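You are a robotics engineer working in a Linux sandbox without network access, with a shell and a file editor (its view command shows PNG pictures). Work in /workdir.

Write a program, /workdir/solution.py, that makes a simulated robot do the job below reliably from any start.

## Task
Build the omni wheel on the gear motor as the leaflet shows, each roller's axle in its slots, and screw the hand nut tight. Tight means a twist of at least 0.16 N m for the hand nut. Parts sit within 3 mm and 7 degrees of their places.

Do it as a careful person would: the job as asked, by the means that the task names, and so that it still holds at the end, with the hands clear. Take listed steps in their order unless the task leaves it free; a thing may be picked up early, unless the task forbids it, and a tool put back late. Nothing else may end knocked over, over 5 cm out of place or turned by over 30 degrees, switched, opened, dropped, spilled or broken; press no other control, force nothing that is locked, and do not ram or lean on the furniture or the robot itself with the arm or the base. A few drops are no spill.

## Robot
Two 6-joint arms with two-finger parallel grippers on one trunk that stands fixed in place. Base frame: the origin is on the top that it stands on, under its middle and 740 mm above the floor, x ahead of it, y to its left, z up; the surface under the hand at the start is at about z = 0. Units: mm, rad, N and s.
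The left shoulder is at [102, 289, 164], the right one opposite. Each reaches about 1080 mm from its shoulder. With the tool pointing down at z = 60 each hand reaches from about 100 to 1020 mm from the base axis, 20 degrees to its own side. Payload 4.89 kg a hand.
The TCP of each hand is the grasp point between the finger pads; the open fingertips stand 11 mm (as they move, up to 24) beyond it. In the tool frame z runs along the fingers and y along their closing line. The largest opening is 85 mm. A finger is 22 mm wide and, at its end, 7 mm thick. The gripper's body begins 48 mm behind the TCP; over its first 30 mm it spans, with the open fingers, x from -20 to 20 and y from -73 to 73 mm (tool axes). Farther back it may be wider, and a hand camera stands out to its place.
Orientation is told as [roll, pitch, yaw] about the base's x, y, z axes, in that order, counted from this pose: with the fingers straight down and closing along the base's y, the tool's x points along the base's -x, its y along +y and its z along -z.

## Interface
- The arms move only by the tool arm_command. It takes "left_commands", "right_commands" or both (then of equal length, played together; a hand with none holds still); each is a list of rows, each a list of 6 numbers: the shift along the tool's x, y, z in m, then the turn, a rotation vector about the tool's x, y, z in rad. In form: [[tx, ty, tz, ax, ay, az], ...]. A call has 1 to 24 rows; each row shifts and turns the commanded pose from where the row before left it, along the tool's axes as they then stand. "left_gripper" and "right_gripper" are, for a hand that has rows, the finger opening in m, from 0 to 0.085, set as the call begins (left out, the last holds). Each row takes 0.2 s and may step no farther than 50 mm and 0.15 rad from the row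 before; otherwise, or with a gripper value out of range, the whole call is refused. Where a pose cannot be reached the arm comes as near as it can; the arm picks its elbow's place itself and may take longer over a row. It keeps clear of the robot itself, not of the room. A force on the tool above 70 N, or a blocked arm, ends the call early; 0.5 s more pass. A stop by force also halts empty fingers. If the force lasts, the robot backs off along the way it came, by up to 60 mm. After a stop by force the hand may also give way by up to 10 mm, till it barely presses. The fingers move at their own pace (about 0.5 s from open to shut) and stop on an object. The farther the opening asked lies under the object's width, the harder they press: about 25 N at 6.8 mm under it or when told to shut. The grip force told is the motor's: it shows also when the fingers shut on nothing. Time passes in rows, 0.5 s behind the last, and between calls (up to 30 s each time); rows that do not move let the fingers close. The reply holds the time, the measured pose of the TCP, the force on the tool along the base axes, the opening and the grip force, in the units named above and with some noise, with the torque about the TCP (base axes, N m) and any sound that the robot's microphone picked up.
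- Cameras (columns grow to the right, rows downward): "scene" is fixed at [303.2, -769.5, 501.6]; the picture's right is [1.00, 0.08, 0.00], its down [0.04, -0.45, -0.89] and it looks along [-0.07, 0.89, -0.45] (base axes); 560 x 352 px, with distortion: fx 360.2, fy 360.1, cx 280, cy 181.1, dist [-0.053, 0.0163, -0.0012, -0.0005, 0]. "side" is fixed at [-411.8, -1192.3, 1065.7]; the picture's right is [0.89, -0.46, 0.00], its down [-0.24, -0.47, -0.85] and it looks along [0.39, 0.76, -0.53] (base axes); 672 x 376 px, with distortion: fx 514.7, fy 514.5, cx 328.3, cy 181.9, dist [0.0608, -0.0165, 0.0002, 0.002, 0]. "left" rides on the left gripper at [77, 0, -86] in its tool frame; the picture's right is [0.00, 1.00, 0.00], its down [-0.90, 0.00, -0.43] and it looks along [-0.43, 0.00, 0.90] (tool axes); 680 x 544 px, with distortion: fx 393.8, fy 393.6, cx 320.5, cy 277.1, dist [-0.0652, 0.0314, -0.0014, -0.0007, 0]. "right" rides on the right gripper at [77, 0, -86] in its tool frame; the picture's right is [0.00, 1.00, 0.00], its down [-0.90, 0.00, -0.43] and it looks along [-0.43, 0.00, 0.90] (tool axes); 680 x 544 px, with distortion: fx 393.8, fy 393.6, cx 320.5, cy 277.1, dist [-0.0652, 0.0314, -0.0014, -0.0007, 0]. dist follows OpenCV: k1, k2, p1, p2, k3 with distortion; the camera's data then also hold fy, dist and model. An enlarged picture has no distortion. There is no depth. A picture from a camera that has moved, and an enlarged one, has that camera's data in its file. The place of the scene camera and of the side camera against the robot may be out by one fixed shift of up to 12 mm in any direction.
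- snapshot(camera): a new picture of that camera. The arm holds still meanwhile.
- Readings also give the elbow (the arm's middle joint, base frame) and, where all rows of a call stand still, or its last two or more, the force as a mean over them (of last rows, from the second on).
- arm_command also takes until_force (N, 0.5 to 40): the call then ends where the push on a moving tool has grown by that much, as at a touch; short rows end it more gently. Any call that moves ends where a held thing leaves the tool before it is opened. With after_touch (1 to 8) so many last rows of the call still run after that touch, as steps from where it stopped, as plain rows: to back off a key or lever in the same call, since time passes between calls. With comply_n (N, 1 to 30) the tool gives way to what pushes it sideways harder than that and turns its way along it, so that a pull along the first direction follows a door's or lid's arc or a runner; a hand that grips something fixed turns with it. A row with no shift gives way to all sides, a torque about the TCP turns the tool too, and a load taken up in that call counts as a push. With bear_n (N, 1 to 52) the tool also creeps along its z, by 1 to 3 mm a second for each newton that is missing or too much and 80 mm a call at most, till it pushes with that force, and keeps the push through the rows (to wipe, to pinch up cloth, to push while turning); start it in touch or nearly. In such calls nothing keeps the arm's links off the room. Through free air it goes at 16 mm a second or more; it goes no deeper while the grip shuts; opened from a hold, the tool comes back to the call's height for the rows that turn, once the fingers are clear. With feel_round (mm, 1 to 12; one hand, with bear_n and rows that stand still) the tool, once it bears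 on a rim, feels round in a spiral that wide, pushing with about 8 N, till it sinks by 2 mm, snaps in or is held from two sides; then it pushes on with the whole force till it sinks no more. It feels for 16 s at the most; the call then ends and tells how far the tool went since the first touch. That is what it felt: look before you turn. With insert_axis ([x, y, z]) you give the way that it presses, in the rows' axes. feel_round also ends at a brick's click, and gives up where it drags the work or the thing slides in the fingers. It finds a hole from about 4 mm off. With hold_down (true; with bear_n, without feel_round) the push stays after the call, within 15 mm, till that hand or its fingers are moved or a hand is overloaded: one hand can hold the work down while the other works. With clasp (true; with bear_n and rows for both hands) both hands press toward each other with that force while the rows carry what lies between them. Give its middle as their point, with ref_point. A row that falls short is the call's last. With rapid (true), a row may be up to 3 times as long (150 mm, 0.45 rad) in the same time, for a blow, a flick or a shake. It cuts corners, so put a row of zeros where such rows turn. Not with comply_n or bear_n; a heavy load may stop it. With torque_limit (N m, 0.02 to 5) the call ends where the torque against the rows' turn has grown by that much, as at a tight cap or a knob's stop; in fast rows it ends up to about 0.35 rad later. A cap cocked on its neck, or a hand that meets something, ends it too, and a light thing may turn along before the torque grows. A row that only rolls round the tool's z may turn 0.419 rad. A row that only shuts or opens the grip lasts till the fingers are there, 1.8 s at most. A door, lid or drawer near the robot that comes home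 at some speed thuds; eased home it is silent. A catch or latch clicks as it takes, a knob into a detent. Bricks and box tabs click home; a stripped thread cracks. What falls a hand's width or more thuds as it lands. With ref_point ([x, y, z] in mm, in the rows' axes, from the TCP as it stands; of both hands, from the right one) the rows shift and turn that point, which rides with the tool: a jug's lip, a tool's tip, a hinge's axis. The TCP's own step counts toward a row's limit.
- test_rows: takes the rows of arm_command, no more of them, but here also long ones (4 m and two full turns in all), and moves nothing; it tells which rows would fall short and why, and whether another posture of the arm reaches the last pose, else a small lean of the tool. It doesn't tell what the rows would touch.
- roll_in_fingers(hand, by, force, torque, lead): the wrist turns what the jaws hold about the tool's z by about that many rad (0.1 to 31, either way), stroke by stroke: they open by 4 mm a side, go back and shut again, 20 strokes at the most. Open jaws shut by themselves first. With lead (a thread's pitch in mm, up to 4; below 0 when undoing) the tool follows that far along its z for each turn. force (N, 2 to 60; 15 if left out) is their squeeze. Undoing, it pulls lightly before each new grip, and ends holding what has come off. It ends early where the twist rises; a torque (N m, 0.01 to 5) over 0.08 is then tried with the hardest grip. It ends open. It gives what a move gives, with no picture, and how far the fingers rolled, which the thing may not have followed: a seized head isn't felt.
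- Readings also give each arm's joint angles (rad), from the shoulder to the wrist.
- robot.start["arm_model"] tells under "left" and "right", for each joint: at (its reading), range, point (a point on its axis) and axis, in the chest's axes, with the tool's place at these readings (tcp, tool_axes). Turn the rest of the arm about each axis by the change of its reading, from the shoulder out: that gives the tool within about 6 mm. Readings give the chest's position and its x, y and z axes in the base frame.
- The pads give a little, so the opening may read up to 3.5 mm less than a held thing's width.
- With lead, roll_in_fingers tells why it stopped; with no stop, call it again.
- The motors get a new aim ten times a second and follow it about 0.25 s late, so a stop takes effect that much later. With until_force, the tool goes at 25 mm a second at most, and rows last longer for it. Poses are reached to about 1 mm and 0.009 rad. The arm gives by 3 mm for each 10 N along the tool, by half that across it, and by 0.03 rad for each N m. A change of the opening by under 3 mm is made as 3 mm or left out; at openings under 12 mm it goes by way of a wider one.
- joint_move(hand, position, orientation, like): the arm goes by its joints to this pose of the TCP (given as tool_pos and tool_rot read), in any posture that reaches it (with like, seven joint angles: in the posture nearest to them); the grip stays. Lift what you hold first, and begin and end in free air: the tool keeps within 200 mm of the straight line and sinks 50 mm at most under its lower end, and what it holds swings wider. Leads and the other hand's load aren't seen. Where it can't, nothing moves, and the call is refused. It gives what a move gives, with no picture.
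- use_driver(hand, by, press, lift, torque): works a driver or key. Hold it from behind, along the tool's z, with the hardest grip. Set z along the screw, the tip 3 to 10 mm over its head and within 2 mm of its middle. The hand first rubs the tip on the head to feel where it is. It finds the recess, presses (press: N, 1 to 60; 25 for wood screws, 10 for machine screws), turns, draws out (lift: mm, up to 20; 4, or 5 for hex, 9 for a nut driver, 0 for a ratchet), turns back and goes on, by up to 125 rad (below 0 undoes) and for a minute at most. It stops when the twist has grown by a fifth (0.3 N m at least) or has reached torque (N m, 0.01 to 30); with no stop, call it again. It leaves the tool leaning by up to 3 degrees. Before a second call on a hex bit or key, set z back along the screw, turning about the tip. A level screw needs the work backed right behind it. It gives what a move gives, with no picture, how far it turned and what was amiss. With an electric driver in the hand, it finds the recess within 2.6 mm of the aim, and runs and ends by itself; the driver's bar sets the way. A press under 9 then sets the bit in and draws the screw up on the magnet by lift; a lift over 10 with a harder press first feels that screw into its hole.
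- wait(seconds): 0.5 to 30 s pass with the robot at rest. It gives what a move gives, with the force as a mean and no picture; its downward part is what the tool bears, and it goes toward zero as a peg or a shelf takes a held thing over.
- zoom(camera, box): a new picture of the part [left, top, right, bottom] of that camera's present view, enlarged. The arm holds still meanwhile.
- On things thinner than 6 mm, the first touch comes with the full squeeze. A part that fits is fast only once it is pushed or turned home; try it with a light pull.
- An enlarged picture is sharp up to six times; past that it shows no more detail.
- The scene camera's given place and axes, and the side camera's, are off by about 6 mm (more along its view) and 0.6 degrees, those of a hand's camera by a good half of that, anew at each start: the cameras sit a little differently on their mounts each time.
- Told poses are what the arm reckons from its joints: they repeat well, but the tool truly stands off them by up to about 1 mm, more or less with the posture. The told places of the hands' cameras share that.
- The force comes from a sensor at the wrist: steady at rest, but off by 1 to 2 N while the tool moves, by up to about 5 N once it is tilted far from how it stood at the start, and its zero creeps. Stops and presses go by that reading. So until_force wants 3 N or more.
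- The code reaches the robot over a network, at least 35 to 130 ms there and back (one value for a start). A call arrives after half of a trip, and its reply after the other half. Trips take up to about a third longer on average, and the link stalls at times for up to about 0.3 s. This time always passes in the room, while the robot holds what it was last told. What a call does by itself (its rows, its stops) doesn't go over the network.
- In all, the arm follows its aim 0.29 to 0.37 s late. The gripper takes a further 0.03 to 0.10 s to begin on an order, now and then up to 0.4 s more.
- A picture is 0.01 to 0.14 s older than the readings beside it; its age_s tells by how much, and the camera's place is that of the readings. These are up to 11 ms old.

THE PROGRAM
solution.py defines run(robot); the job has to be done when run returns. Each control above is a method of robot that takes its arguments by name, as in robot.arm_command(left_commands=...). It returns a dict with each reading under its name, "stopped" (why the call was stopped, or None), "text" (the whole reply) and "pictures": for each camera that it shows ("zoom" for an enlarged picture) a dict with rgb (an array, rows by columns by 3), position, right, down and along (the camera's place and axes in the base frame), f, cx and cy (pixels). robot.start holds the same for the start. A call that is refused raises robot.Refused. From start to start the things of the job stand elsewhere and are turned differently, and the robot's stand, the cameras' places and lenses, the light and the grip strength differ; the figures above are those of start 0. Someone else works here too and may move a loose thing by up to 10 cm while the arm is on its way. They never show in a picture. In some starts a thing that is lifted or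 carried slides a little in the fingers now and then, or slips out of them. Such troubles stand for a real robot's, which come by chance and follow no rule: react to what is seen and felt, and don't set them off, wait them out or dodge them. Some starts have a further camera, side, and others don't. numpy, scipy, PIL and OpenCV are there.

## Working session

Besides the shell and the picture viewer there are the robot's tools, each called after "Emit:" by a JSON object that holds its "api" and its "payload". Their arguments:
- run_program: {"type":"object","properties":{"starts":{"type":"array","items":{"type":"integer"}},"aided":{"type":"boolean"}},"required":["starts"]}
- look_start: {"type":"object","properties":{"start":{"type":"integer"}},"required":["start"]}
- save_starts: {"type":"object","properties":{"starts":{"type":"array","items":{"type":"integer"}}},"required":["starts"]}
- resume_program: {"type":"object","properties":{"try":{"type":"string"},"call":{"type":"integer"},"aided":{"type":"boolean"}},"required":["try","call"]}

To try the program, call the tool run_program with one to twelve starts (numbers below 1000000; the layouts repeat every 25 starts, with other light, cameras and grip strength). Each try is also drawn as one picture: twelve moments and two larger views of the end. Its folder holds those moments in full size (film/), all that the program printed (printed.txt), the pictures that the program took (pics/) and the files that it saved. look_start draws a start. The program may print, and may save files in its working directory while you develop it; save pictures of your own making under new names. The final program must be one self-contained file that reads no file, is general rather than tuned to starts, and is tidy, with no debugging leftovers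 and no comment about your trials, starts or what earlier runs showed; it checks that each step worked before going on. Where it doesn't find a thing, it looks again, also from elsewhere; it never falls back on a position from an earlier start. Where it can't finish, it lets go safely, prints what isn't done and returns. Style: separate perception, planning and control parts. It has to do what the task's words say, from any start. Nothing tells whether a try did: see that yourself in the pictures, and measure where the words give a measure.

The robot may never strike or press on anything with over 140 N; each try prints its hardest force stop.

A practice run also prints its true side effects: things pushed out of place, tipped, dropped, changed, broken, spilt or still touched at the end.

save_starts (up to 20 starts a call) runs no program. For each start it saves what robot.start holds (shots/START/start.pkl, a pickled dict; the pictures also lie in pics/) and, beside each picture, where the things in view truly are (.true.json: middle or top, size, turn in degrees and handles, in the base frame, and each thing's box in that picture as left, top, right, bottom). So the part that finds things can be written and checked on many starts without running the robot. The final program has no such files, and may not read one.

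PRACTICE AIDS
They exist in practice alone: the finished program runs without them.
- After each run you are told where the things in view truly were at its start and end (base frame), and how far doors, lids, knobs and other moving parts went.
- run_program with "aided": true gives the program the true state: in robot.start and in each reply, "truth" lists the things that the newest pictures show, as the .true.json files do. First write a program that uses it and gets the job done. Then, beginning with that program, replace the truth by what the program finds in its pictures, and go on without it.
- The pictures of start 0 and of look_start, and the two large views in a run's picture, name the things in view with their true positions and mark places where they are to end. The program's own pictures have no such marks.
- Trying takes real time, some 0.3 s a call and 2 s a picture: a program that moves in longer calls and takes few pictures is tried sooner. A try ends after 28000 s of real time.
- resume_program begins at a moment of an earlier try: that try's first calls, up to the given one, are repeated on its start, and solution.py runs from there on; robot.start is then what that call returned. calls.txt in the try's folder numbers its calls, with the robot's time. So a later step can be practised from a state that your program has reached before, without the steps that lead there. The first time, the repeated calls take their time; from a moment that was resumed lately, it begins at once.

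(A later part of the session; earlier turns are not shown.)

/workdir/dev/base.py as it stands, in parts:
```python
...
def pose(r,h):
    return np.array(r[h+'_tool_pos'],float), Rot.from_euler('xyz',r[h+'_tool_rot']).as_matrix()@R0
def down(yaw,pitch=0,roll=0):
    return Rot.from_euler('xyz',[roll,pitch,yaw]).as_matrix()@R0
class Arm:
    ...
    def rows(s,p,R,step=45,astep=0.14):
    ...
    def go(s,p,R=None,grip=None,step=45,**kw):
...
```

View /workdir/v/a.png

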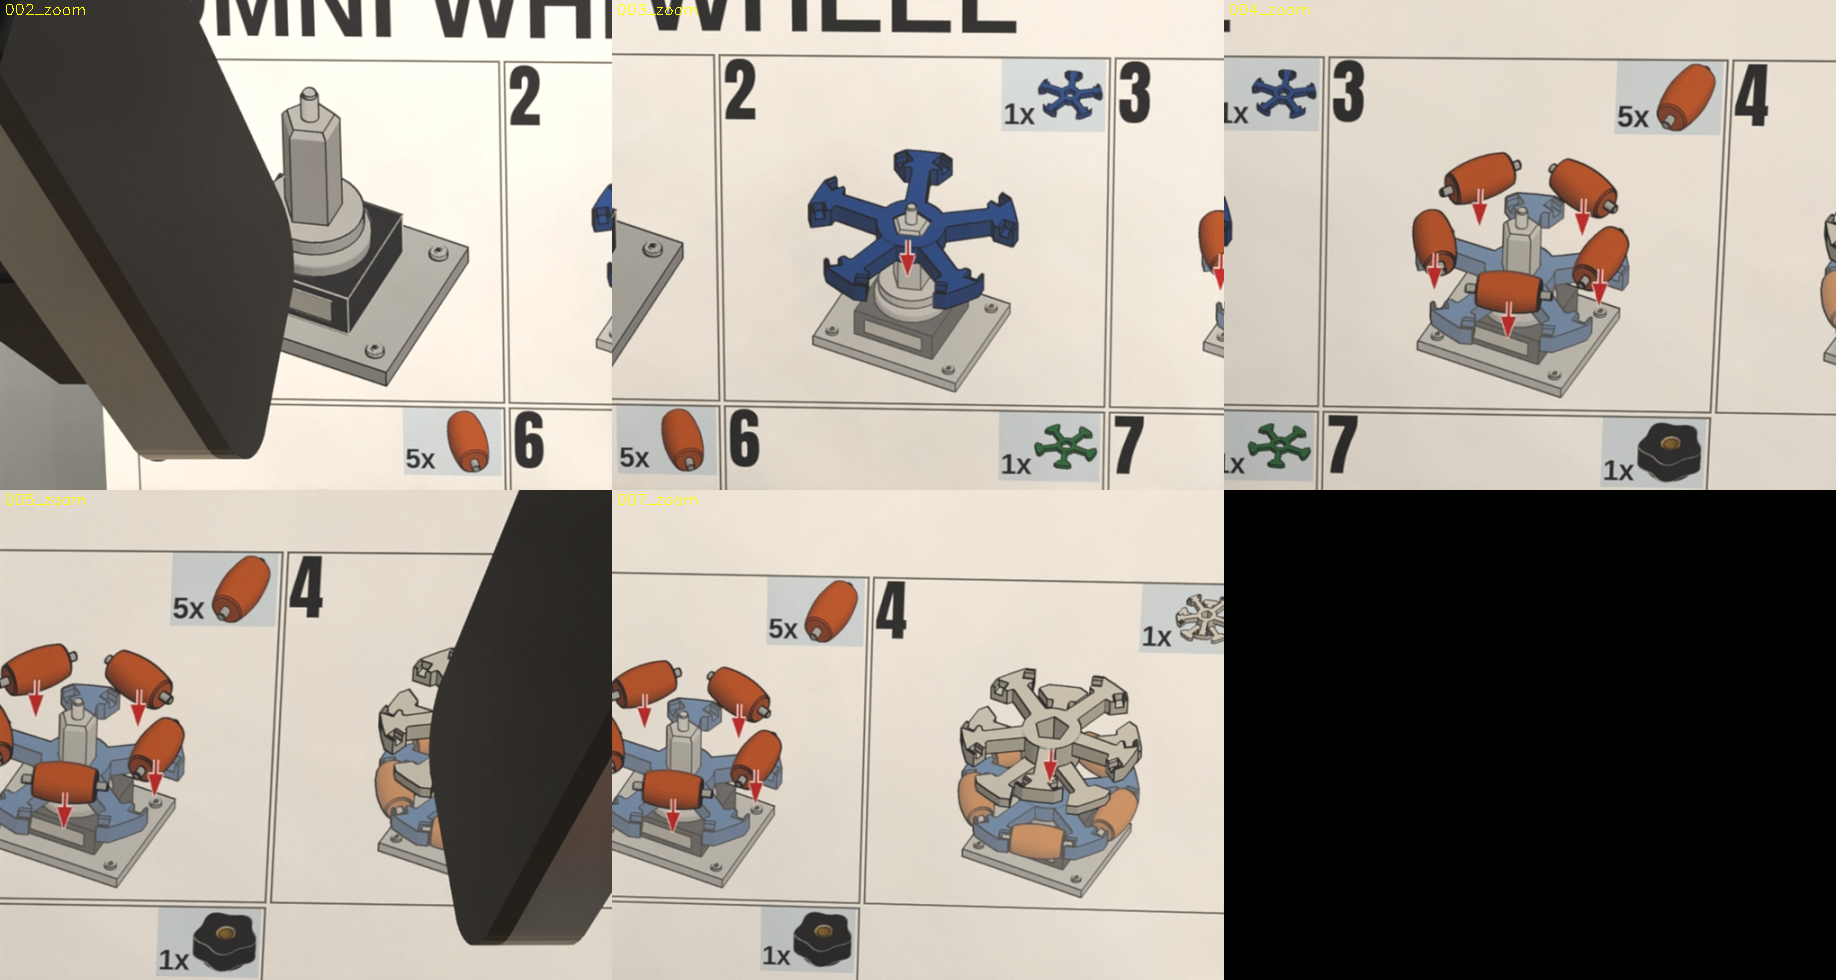

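View /workdir/v/b.png

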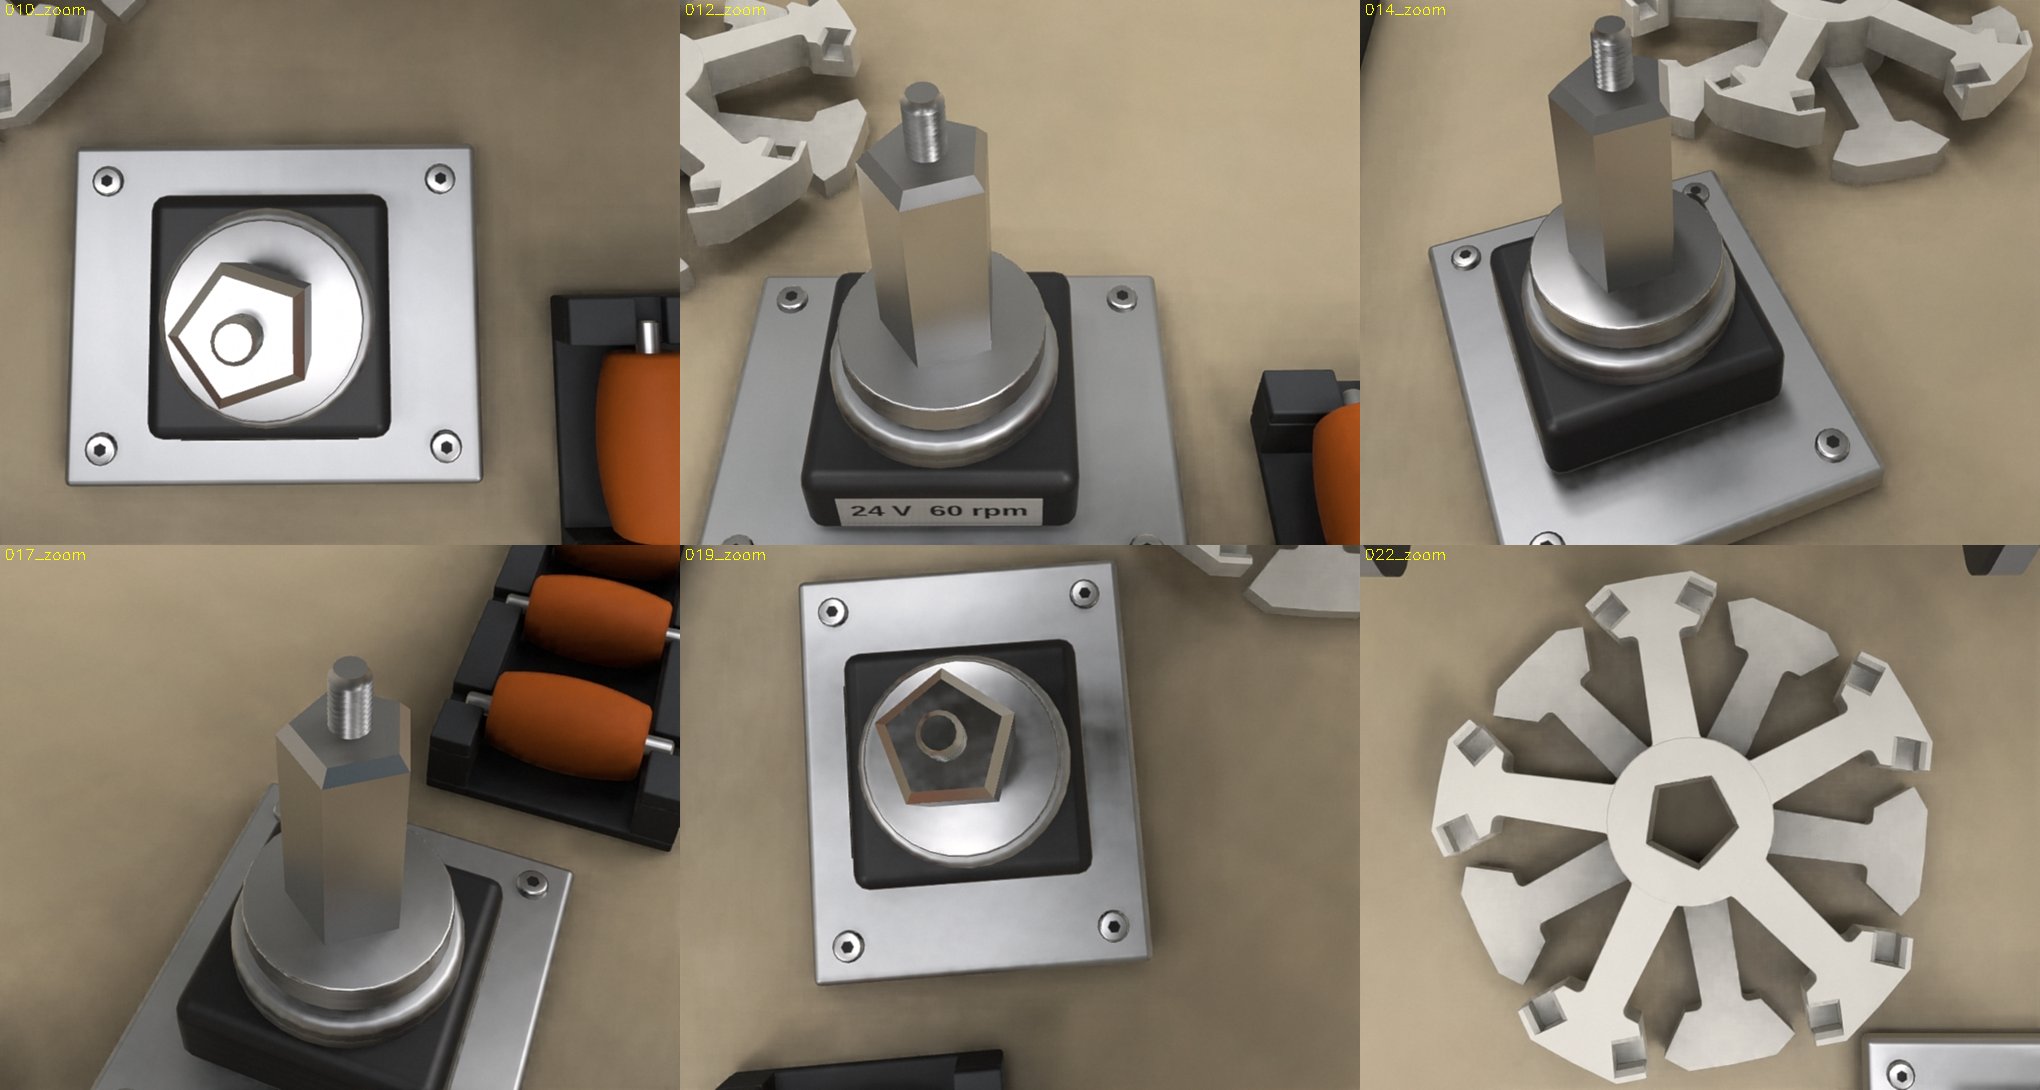

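View /workdir/v/c.png

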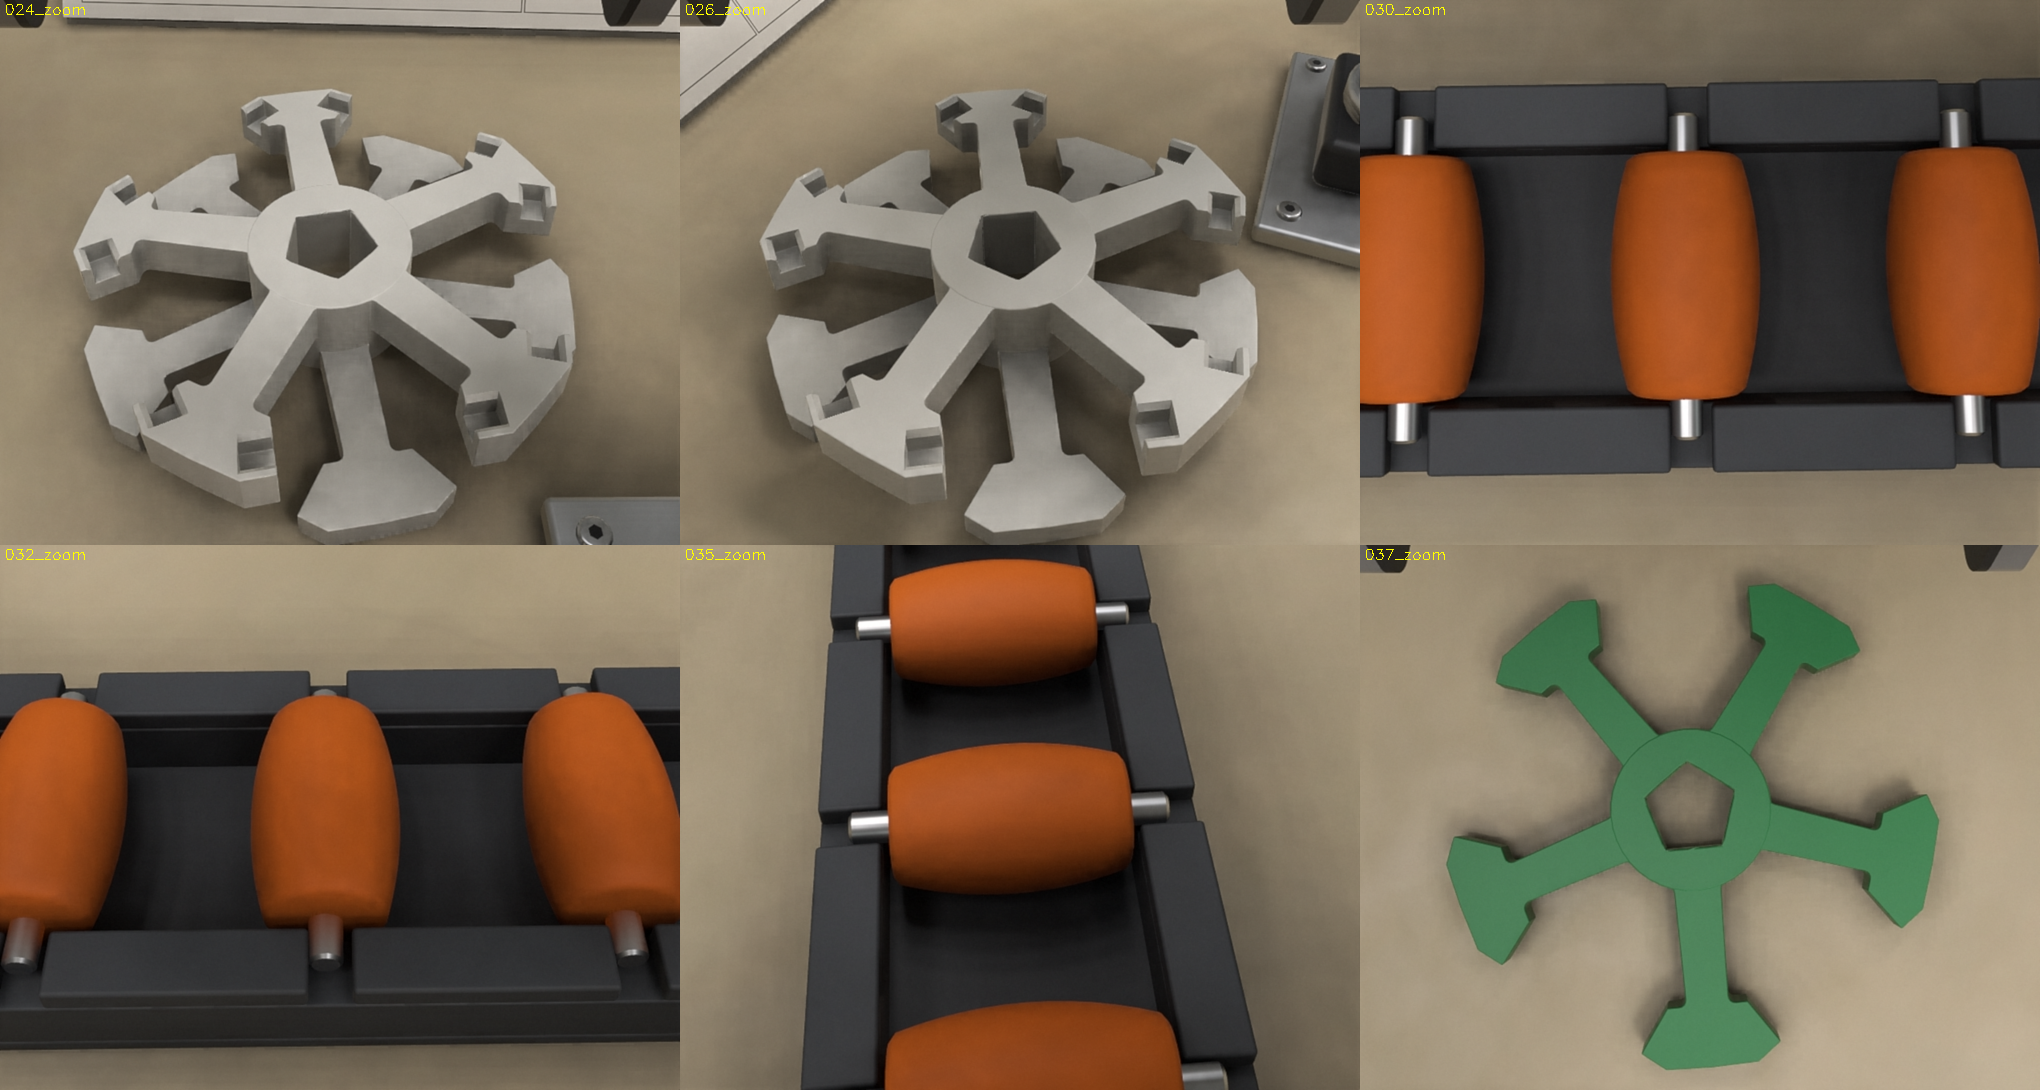

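View /workdir/v/d.png

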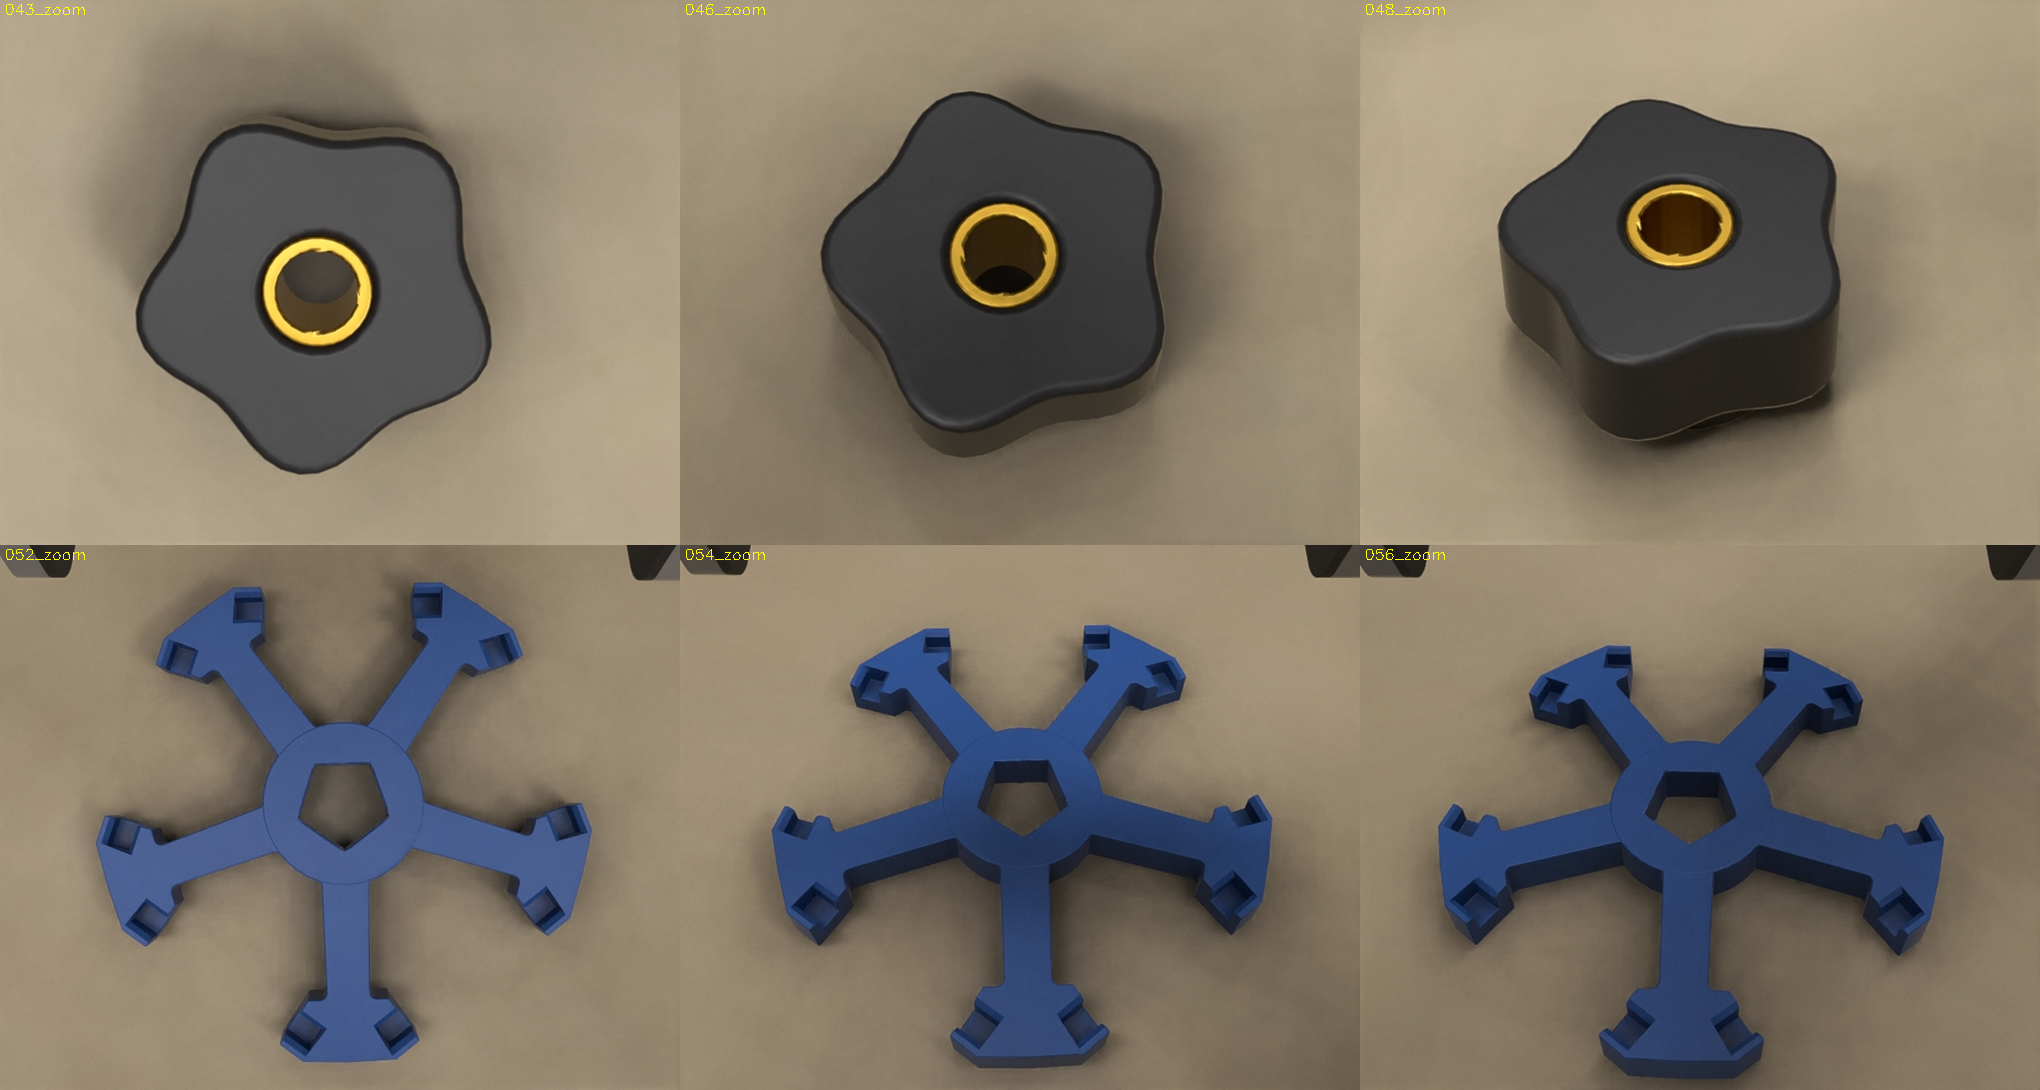

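```bash
cd /workdir; cat > dev/util.py <<'E'
import json, numpy as np, cv2
def load(path):
    p=json.load(open(path+'.json'))
    for k in ('position','right','down','along','dist'):
        if k in p:p[k]=np.array(p[k],float)
    p['rgb']=cv2.imread(path+'.png')[:,:,::-1].copy()
    return p
def proj(p,P):
    d=np.asarray(P,float)-p['position']
    z=d@p['along'];x=d@p['right']/z;y=d@p['down']/z
    if 'dist' in p:
        k1,k2,p1,p2,k3=p['dist'];r2=x*x+y*y;g=1+k1*r2+k2*r2*r2+k3*r2**3
        x,y=x*g+2*p1*x*y+p2*(r2+2*x*x),y*g+p1*(r2+2*y*y)+2*p2*x*y
    return np.stack([x*p['f']+p['cx'],y*p.get('fy',p['f'])+p['cy']],-1)
def rect(p,c,z,half,res,yaw=0,grid=10):
    n=int(2*half*res);t=(np.arange(n)+.5)/res-half
    X,Y=np.meshgrid(t,-t)
    cs,sn=np.cos(yaw),np.sin(yaw)
    P=np.stack([c[0]+cs*X-sn*Y,c[1]+sn*X+cs*Y,np.full_like(X,z)],-1)
    uv=proj(p,P).astype(np.float32)
    im=cv2.remap(p['rgb'],uv[...,0],uv[...,1],cv2.INTER_CUBIC)[:,:,::-1].copy()
    if grid:
        ov=im.copy()
        for g in np.arange(-(half//grid)*grid,half,grid):
            k=int(round((g+half)*res-.5));cv2.line(ov,(k,0),(k,n),(0,255,255),1);cv2.line(ov,(0,n-1-k),(n,n-1-k),(0,255,255),1)
            cv2.putText(im,str(int(g)),(k+2,12),0,.4,(0,0,255));cv2.putText(im,str(int(g)),(2,n-3-k),0,.4,(0,0,255))
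        im=cv2.addWeighted(im,.75,ov,.25,0)
    return im
E
python3 - <<'E'
import sys;sys.path.insert(0,'dev')
from util import *
P='runs/004_start0/pics/'
a=rect(load(P+'052_zoom'),[321,495],14,80,6.2,np.radians(2))
b=rect(load(P+'022_zoom'),[380,187],29,80,6.2,np.radians(10))
cv2.imwrite('v/a.png',np.hstack([a,b]))
a=rect(load(P+'037_zoom'),[446,-239],10,80,6.2,np.radians(-175))
b=rect(load(P+'010_zoom'),[280,65],8,60,992/120,0)
cv2.imwrite('v/b.png',np.hstack([a,b]))
E
```

```text
(no output)
```

View /workdir/v/a.png

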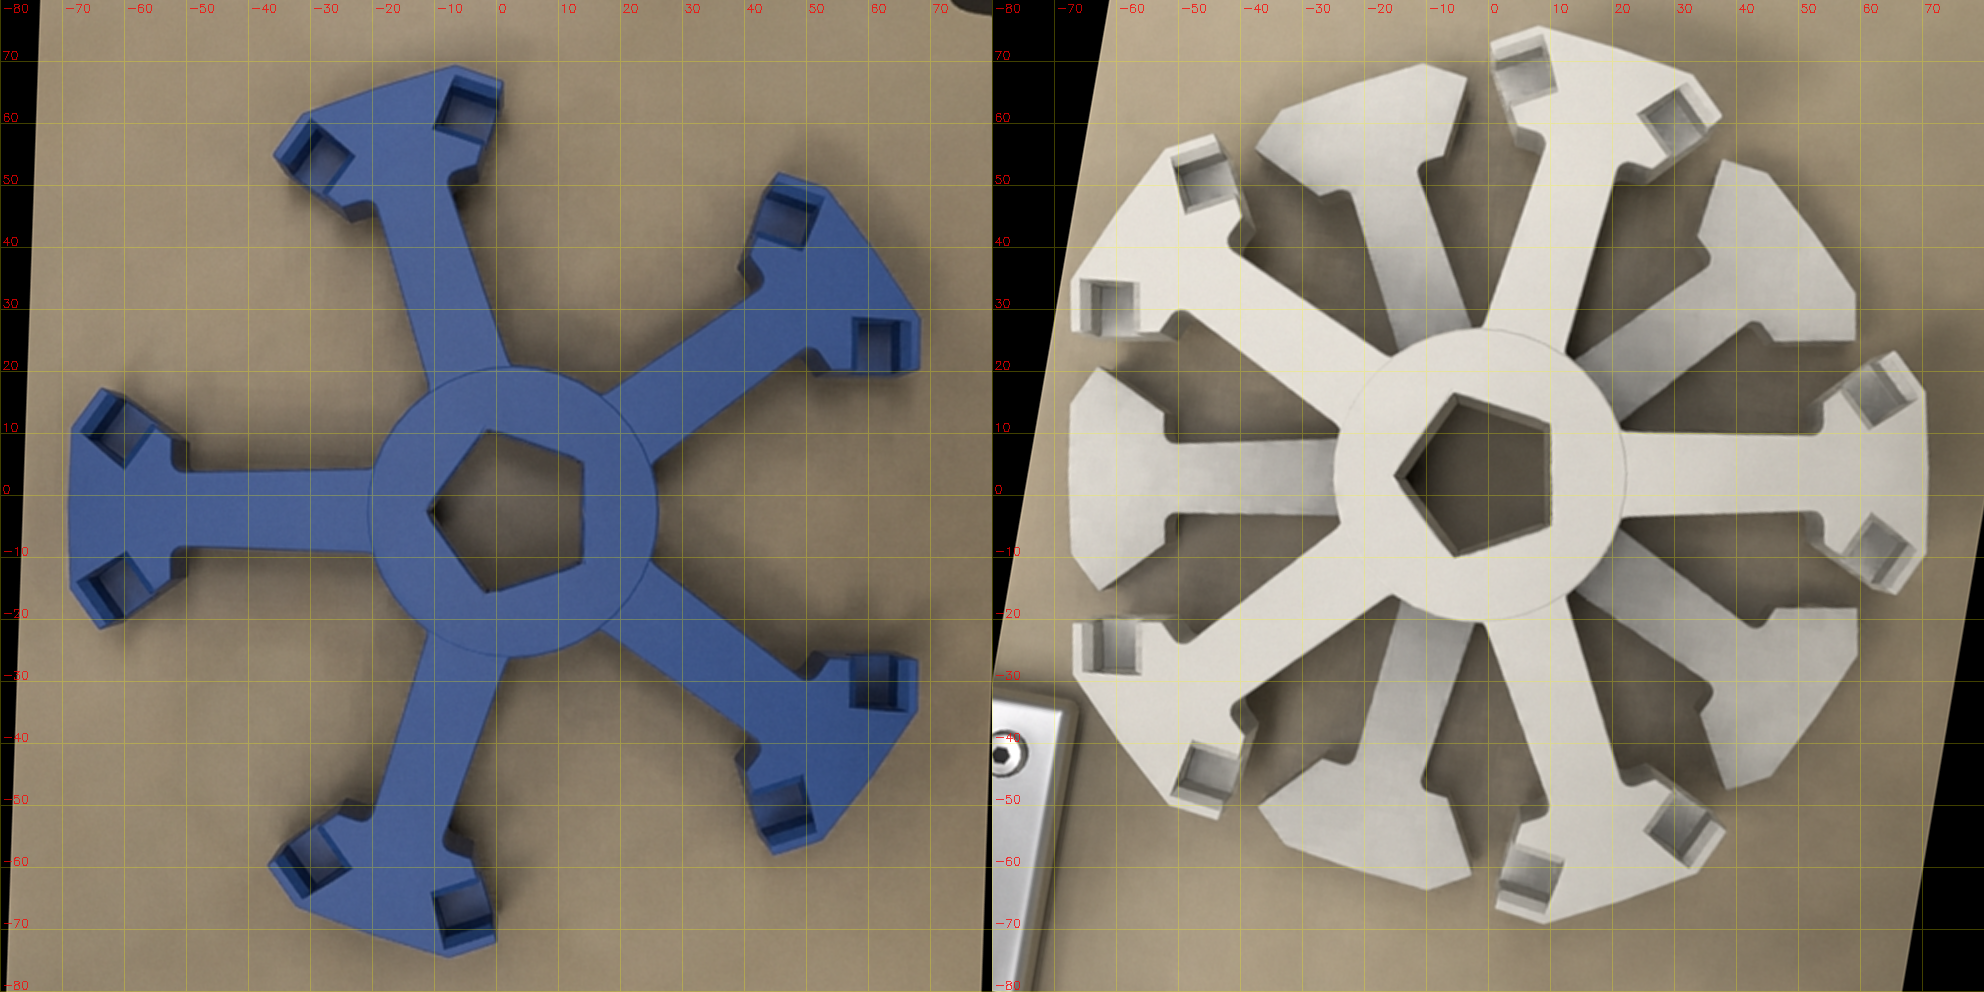

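View /workdir/v/b.png

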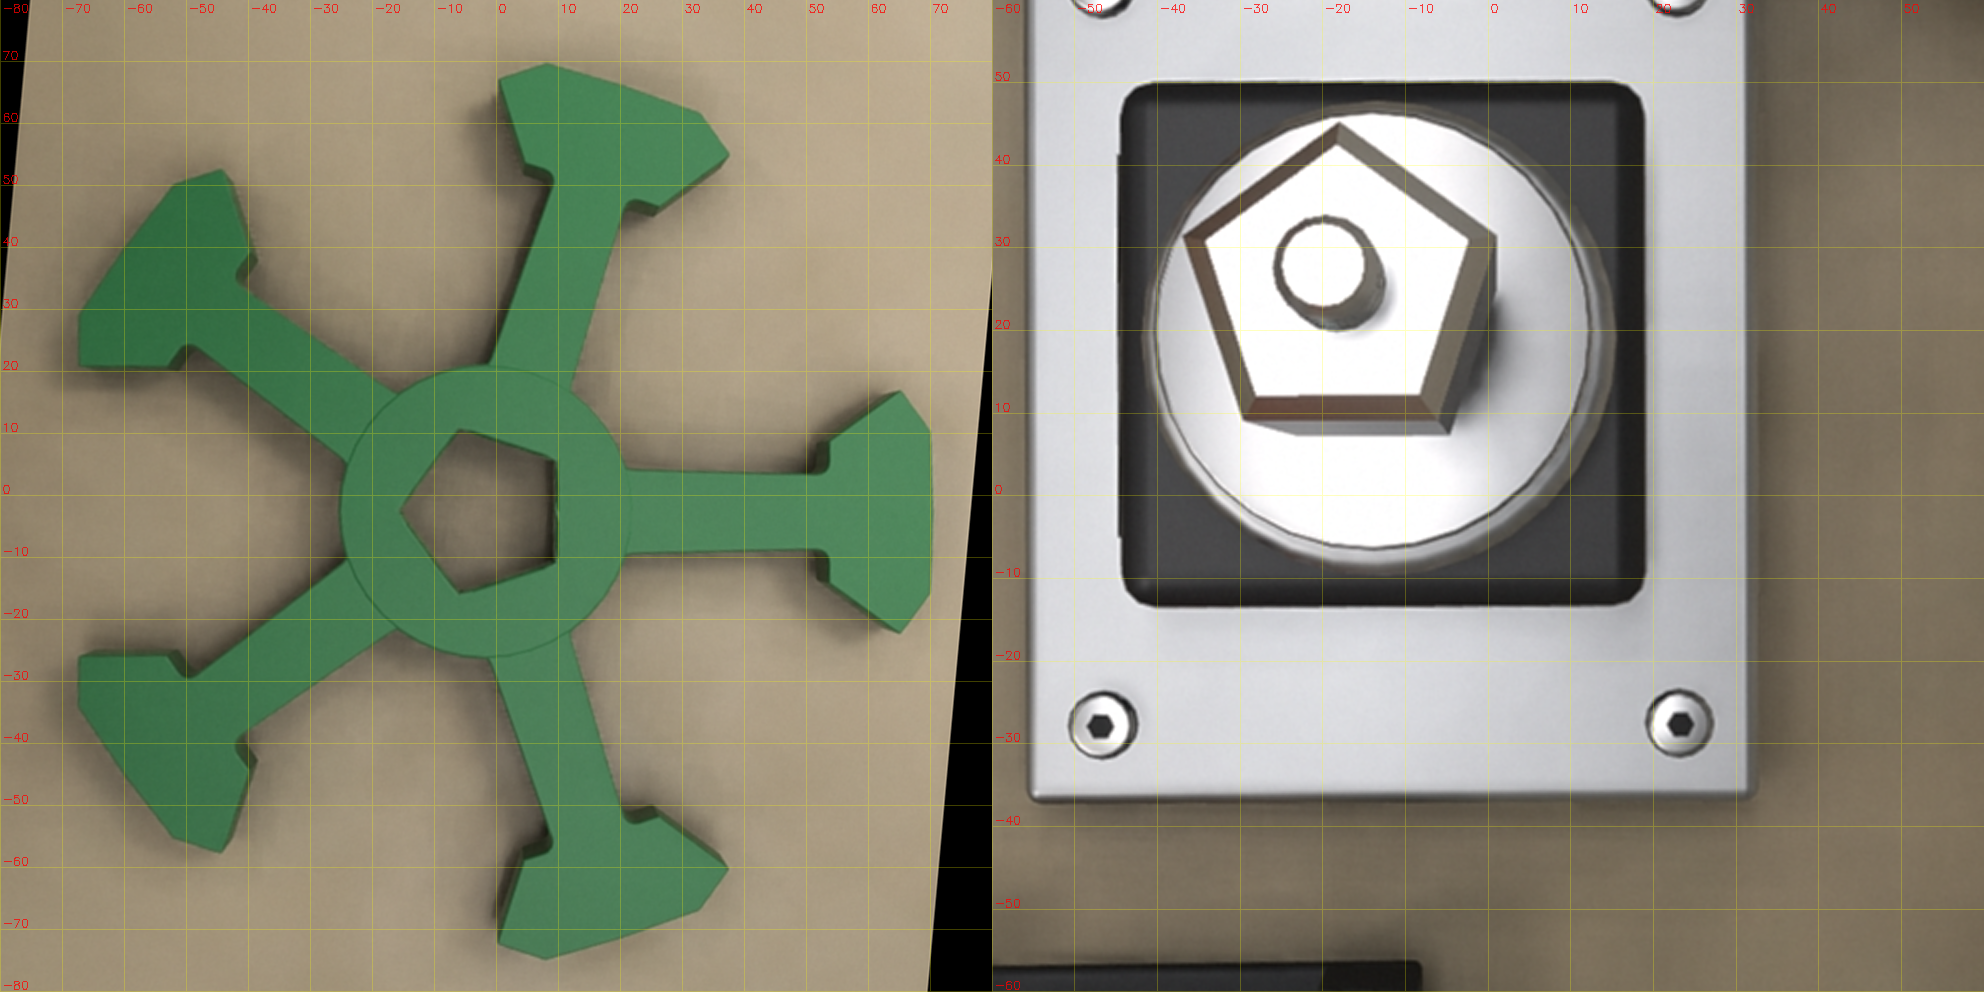

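```bash
cd /workdir; python3 - <<'E'
import sys;sys.path.insert(0,'dev')
from util import *
np.set_printoptions(precision=2,suppress=True)
P='runs/004_start0/pics/'
off={'010':(0,0),'012':(680,0),'014':(1360,0),'017':(0,545),'019':(680,545)}
V={k:load(P+k+'_zoom') for k in off}
def ray(k,xy):
    p=V[k];h,w=p['rgb'].shape[:2]
    u=w-1-(xy[0]-off[k][0]);v=h-1-(xy[1]-off[k][1])
    d=p['along']+p['right']*(u-p['cx'])/p['f']+p['down']*(v-p['cy'])/p['f']
    return p['position'],d/np.linalg.norm(d)
def tri(obs):
    A=0;b=0
    for k,xy in obs.items():
        o,d=ray(k,xy);M=np.eye(3)-np.outer(d,d);A=A+M;b=b+M@o
    X=np.linalg.solve(A,b)
    return X,np.array([np.linalg.norm(np.cross(X-ray(k,xy)[0],ray(k,xy)[1])) for k,xy in obs.items()])
print('tip',tri({'010':(236,341),'012':(923,93),'014':(1609,25),'017':(349,667),'019':(940,733)}))
print('tip',tri({'010':(236,341),'012':(923,93)}))
print('screw',tri({'010':(107,180),'012':(790,296)}),tri({'010':(440,178),'012':(1121,295)}))
print('pent top',tri({'010':(293,372),'012':(974,175)}),tri({'010':(223,398),'012':(903,190)}),tri({'010':(178,337),'012':(866,152)}))
print('pent low',tri({'010':(304,381),'012':(984,192)}),tri({'010':(220,408),'012':(899,210)}),tri({'010':(168,337),'012':(857,163)}))
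print('plate',tri({'010':(79,150),'012':(765,277)}),tri({'010':(470,146),'012':(1153,277)}))
print('flange centre',tri({'010':(264,321),'012':(942,328)}))
print('box',tri({'010':(270,197),'012':(950,273)}))
print('pent foot',tri({'010':(311,368),'012':(991,349)}))
E
cat dev/base.py > solution.py; cat >> solution.py <<'E'
def run(robot):
    np.set_printoptions(precision=2,suppress=True)
    def show(t,r): print(t,r['time_s'],r['right_tool_pos'],r['right_tool_rot'],r['right_wrist_force'],r['right_torque'],r['right_grip_width'],r['stopped'])
    a=Arm(robot,'right'); l=Arm(robot,'left')
    show('start',robot.start)
    Z=[0.]*6
    for i in range(3): show('zero',robot.arm_command(right_commands=[Z]))
    for i in range(3):
        show('+40',robot.arm_command(right_commands=[[0.04,0,0,0,0,0]]))
        show('zero',robot.arm_command(right_commands=[Z]))
        show('-40',robot.arm_command(right_commands=[[-0.04,0,0,0,0,0]]))
        show('zero',robot.arm_command(right_commands=[Z]))
    for i in range(8): show('+0.3',robot.arm_command(right_commands=[[0.0003,0,0,0,0,0]]))
    for i in range(6): show('rz',robot.arm_command(right_commands=[[0,0,0,0,0,0.003]]))
    for i in range(8): show('+10z',robot.arm_command(right_commands=[[0,0,0.01,0,0,0]]))
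    show('wait',robot.wait(seconds=1))
    a.p,a.R=pose(robot.wait(seconds=0.5),'right')
    a.go([300,-100,300],down(0))
    r=robot.test_rows(right_commands=a.rows([191,274,40],down(0),step=4000,astep=7)); print(r)
    r=robot.test_rows(right_commands=a.rows([21,-147,30],down(0),step=4000,astep=7)); print(r['text'])
    r=robot.test_rows(right_commands=a.rows([92,-36,30],down(0),step=4000,astep=7)); print(r['text'])
    r=robot.test_rows(right_commands=a.rows([0,0,100],down(0),step=4000,astep=7)); print(r['text'])
    r=robot.test_rows(right_commands=a.rows([400,450,30],down(0),step=4000,astep=7)); print(r['text'])
    a.go([300,-100,300],down(0,0.9)); robot.snapshot(camera='right')
    a.go([250,-100,300],down(1.57,0.44)); robot.snapshot(camera='right')
    a.go([300,-150,150],down(1.57))
    for g in (85,60,40,28,13,0):
        r=robot.arm_command(right_commands=[Z]*3,right_gripper=g/1000); show('grip',r)
        robot.snapshot(camera='right'); robot.zoom(camera='scene',box=[200,90,380,240])
E
```

```text
tip (array([268.91,  81.12, 109.68]), array([0.7 , 0.69, 1.58, 2.83, 2.22]))
tip (array([268.76,  81.73, 110.16]), array([0.02, 0.02]))
screw (array([302.93, 126.71,  10.53]), array([0.08, 0.08])) (array([303.03,  37.7 ,  10.91]), array([0.02, 0.02]))
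pent top (array([262.31,  73.08,  96.45]), array([0.07, 0.07])) (array([258.03,  85.26,  96.98]), array([0.02, 0.02])) (array([268.38,  93.19,  96.37]), array([0.13, 0.13]))
pent low (array([260.47,  71.27,  93.99]), array([0.04, 0.04])) (array([255.94,  86.04,  94.11]), array([0.03, 0.03])) (array([268.19,  95.25,  93.76]), array([0.27, 0.27]))
plate (array([311.29, 135.27,   8.26]), array([0.12, 0.12])) (array([311.97,  28.45,   7.5 ]), array([0.53, 0.53]))
flange centre (array([267.79,  81.98,  43.99]), array([0.12, 0.12]))
box (array([297.14,  82.28,  27.14]), array([0.26, 0.26]))
pent foot (array([257.94,  71.  ,  50.18]), array([0.21, 0.21]))
```

Emit:
{"api": "run_program", "payload": {"starts": [0]}}

```text
start 0: the program ran to its end; ended at 56 s after 68 calls; force stops 0; side effects: none; picture: runs/005_start0/film.png
truly, at the start (base frame, mm): blue spoke plate middle [321.0, 495.0, 7.0], turned 2.0 degrees; roller middle [191.0, 274.0, 20.0], turned -106.0 degrees; roller middle [176.0, 225.0, 20.0], turned -106.0 degrees; roller middle [161.0, 175.0, 20.0], turned -106.0 degrees; roller middle [147.0, 125.0, 20.0], turned -106.0 degrees; roller middle [132.0, 75.0, 20.0], turned -106.0 degrees; white spoke plate middle [380.0, 187.0, 15.0], turned 10.0 degrees; roller middle [238.0, -16.0, 20.0], turned -90.0 degrees; roller middle [238.0, -68.0, 20.0], turned -90.0 degrees; roller middle [238.0, -120.0, 20.0], turned -90.0 degrees; roller middle [239.0, -172.0, 20.0], turned -90.0 degrees; roller middle [239.0, -225.0, 20.0], turned -90.0 degrees; green spoke plate middle [446.0, -239.0, 5.0], turned -175.0 degrees; hand nut middle [122.0, -44.0, 10.0], turned 175.0 degrees; leaflet middle [626.0, 97.0, 133.0], turned -93.0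 degrees; roller holder middle [238.0, -121.0, 11.0], turned -90.0 degrees
truly, at the end (base frame, mm): blue spoke plate middle [321.0, 495.0, 7.0], turned 2.0 degrees; roller middle [191.0, 274.0, 20.0], turned -106.0 degrees; roller middle [176.0, 225.0, 20.0], turned -106.0 degrees; roller middle [161.0, 175.0, 20.0], turned -106.0 degrees; roller middle [147.0, 125.0, 20.0], turned -106.0 degrees; roller middle [132.0, 75.0, 20.0], turned -106.0 degrees; white spoke plate middle [380.0, 187.0, 15.0], turned 10.0 degrees; roller middle [238.0, -16.0, 20.0], turned -90.0 degrees; roller middle [238.0, -68.0, 20.0], turned -90.0 degrees; roller middle [238.0, -120.0, 20.0], turned -90.0 degrees; roller middle [239.0, -172.0, 20.0], turned -90.0 degrees; roller middle [239.0, -225.0, 20.0], turned -90.0 degrees; green spoke plate middle [446.0, -239.0, 5.0], turned -175.0 degrees; hand nut middle [122.0, -44.0, 10.0], turned 175.0 degrees; roller holder middle [238.0, -121.0, 11.0], turned -90.0 degrees; roller holder middle [161.0, 174.0, 11.0], turned -106.0 degrees
ne
+10z 29.4 [471.1, -27.4, 269.0] [0.0, 0.0, -0.017] [0.6, 0.2, 0.0] [-0.05, 0.08, 0.01] 85.1 None
+10z 30.3 [471.0, -27.5, 259.3] [0.0, 0.0, -0.017] [0.6, -0.4, 0.3] [0.07, 0.09, 0.0] 85.1 None
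+10z 31.2 [471.5, -27.4, 250.0] [0.0, -0.002, -0.017] [0.3, -0.1, 0.3] [0.0, 0.05, 0.01] 85.1 None
+10z 32.1 [471.2, -27.4, 239.2] [0.0, 0.0, -0.017] [1.0, -0.4, 0.7] [0.07, 0.14, 0.02] 85.1 None
+10z 33.0 [471.3, -27.5, 229.5] [0.0, 0.0, -0.017] [0.4, -0.6, 0.3] [0.08, 0.04, 0.01] 85.1 None
+10z 34.0 [471.2, -27.6, 219.3] [0.0, 0.0, -0.017] [0.1, -0.1, 0.4] [0.02, 0.03, 0.01] 85.1 None
wait 35.5 [471.2, -27.6, 219.3] [0.0, 0.0, -0.017] [0.2, 0.0, 0.2] [-0.01, 0.03, 0.01] 85.1 None
right go [ 300 -100  300] -> [ 300.2 -100.5  299.6] [0.0, -0.003, 0.0] None [0.4, -0.6, -1.0] 85.1 []
{'stopped': None, 'text': 'right hand would fall short: row 1 (row 1: the arm would meet the other arm; short by 105.0 mm and 0.0 rad; no clear posture reaches the last pose from here)', 'right hand would fall short': 'row 1 (row 1: the arm would meet the other arm; short by 105.0 mm and 0.0 rad; no clear posture reaches the last pose from here)', 'pictures': {}}
every row is in reach
every row is in reach
right hand would fall short: row 1 (row 1: the arm would meet the robot's body; short by 94.0 mm and 0.0 rad; no clear posture reaches the last pose from here)
right hand would fall short: row 1 (row 1: joint 3 at its end (1 is at the shoulder); short by 17.0 mm and 0.0 rad; no clear posture reaches the last pose from here; it does with the tool turned by [0.524, 0.0, 0.0] rad about the base axes)
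right go [ 300 -100  300] -> [299.6 -99.6 300.1] [0.0, 0.897, 0.002] None [-2.0, -1.9, 1.2] 85.1 []
right go [ 250 -100  300] -> [250.3 -99.5 300.3] [0.006, 0.44, 1.572] None [0.4, -0.4, -0.4] 85.1 []
right go [ 300 -150  150] -> [ 299.7 -150.   150.1] [0.003, 0.002, 1.565] None [1.1, -0.2, -0.6] 85.1 []
grip 47.1 [299.7, -150.1, 150.0] [0.0, 0.003, 1.565] [1.0, 0.1, -0.2] [-0.03, 0.14, 0.01] 85.1 None
grip 49.0 [299.7, -150.1, 150.0] [0.0, 0.003, 1.565] [0.9, 0.1, -0.2] [-0.03, 0.13, 0.0] 60.2 None
grip 50.7 [299.7, -150.1, 150.0] [0.0, 0.003, 1.565] [0.9, 0.1, -0.3] [-0.02, 0.13, 0.01] 40.0 None
grip 52.4 [299.7, -150.1, 149.9] [0.0, 0.003, 1.565] [1.0, 0.2, -0.5] [-0.04, 0.14, 0.01] 28.2 None
grip 54.1 [299.7, -150.1, 149.9] [0.0, 0.003, 1.565] [1.2, 0.3, -0.5] [-0.05, 0.18, 0.01] 13.1 None
grip 55.8 [299.7, -150.1, 149.9] [0.0, 0.003, 1.565] [0.9, 0.1, -0.3] [-0.02, 0.14, 0.01] 0.0 None
```

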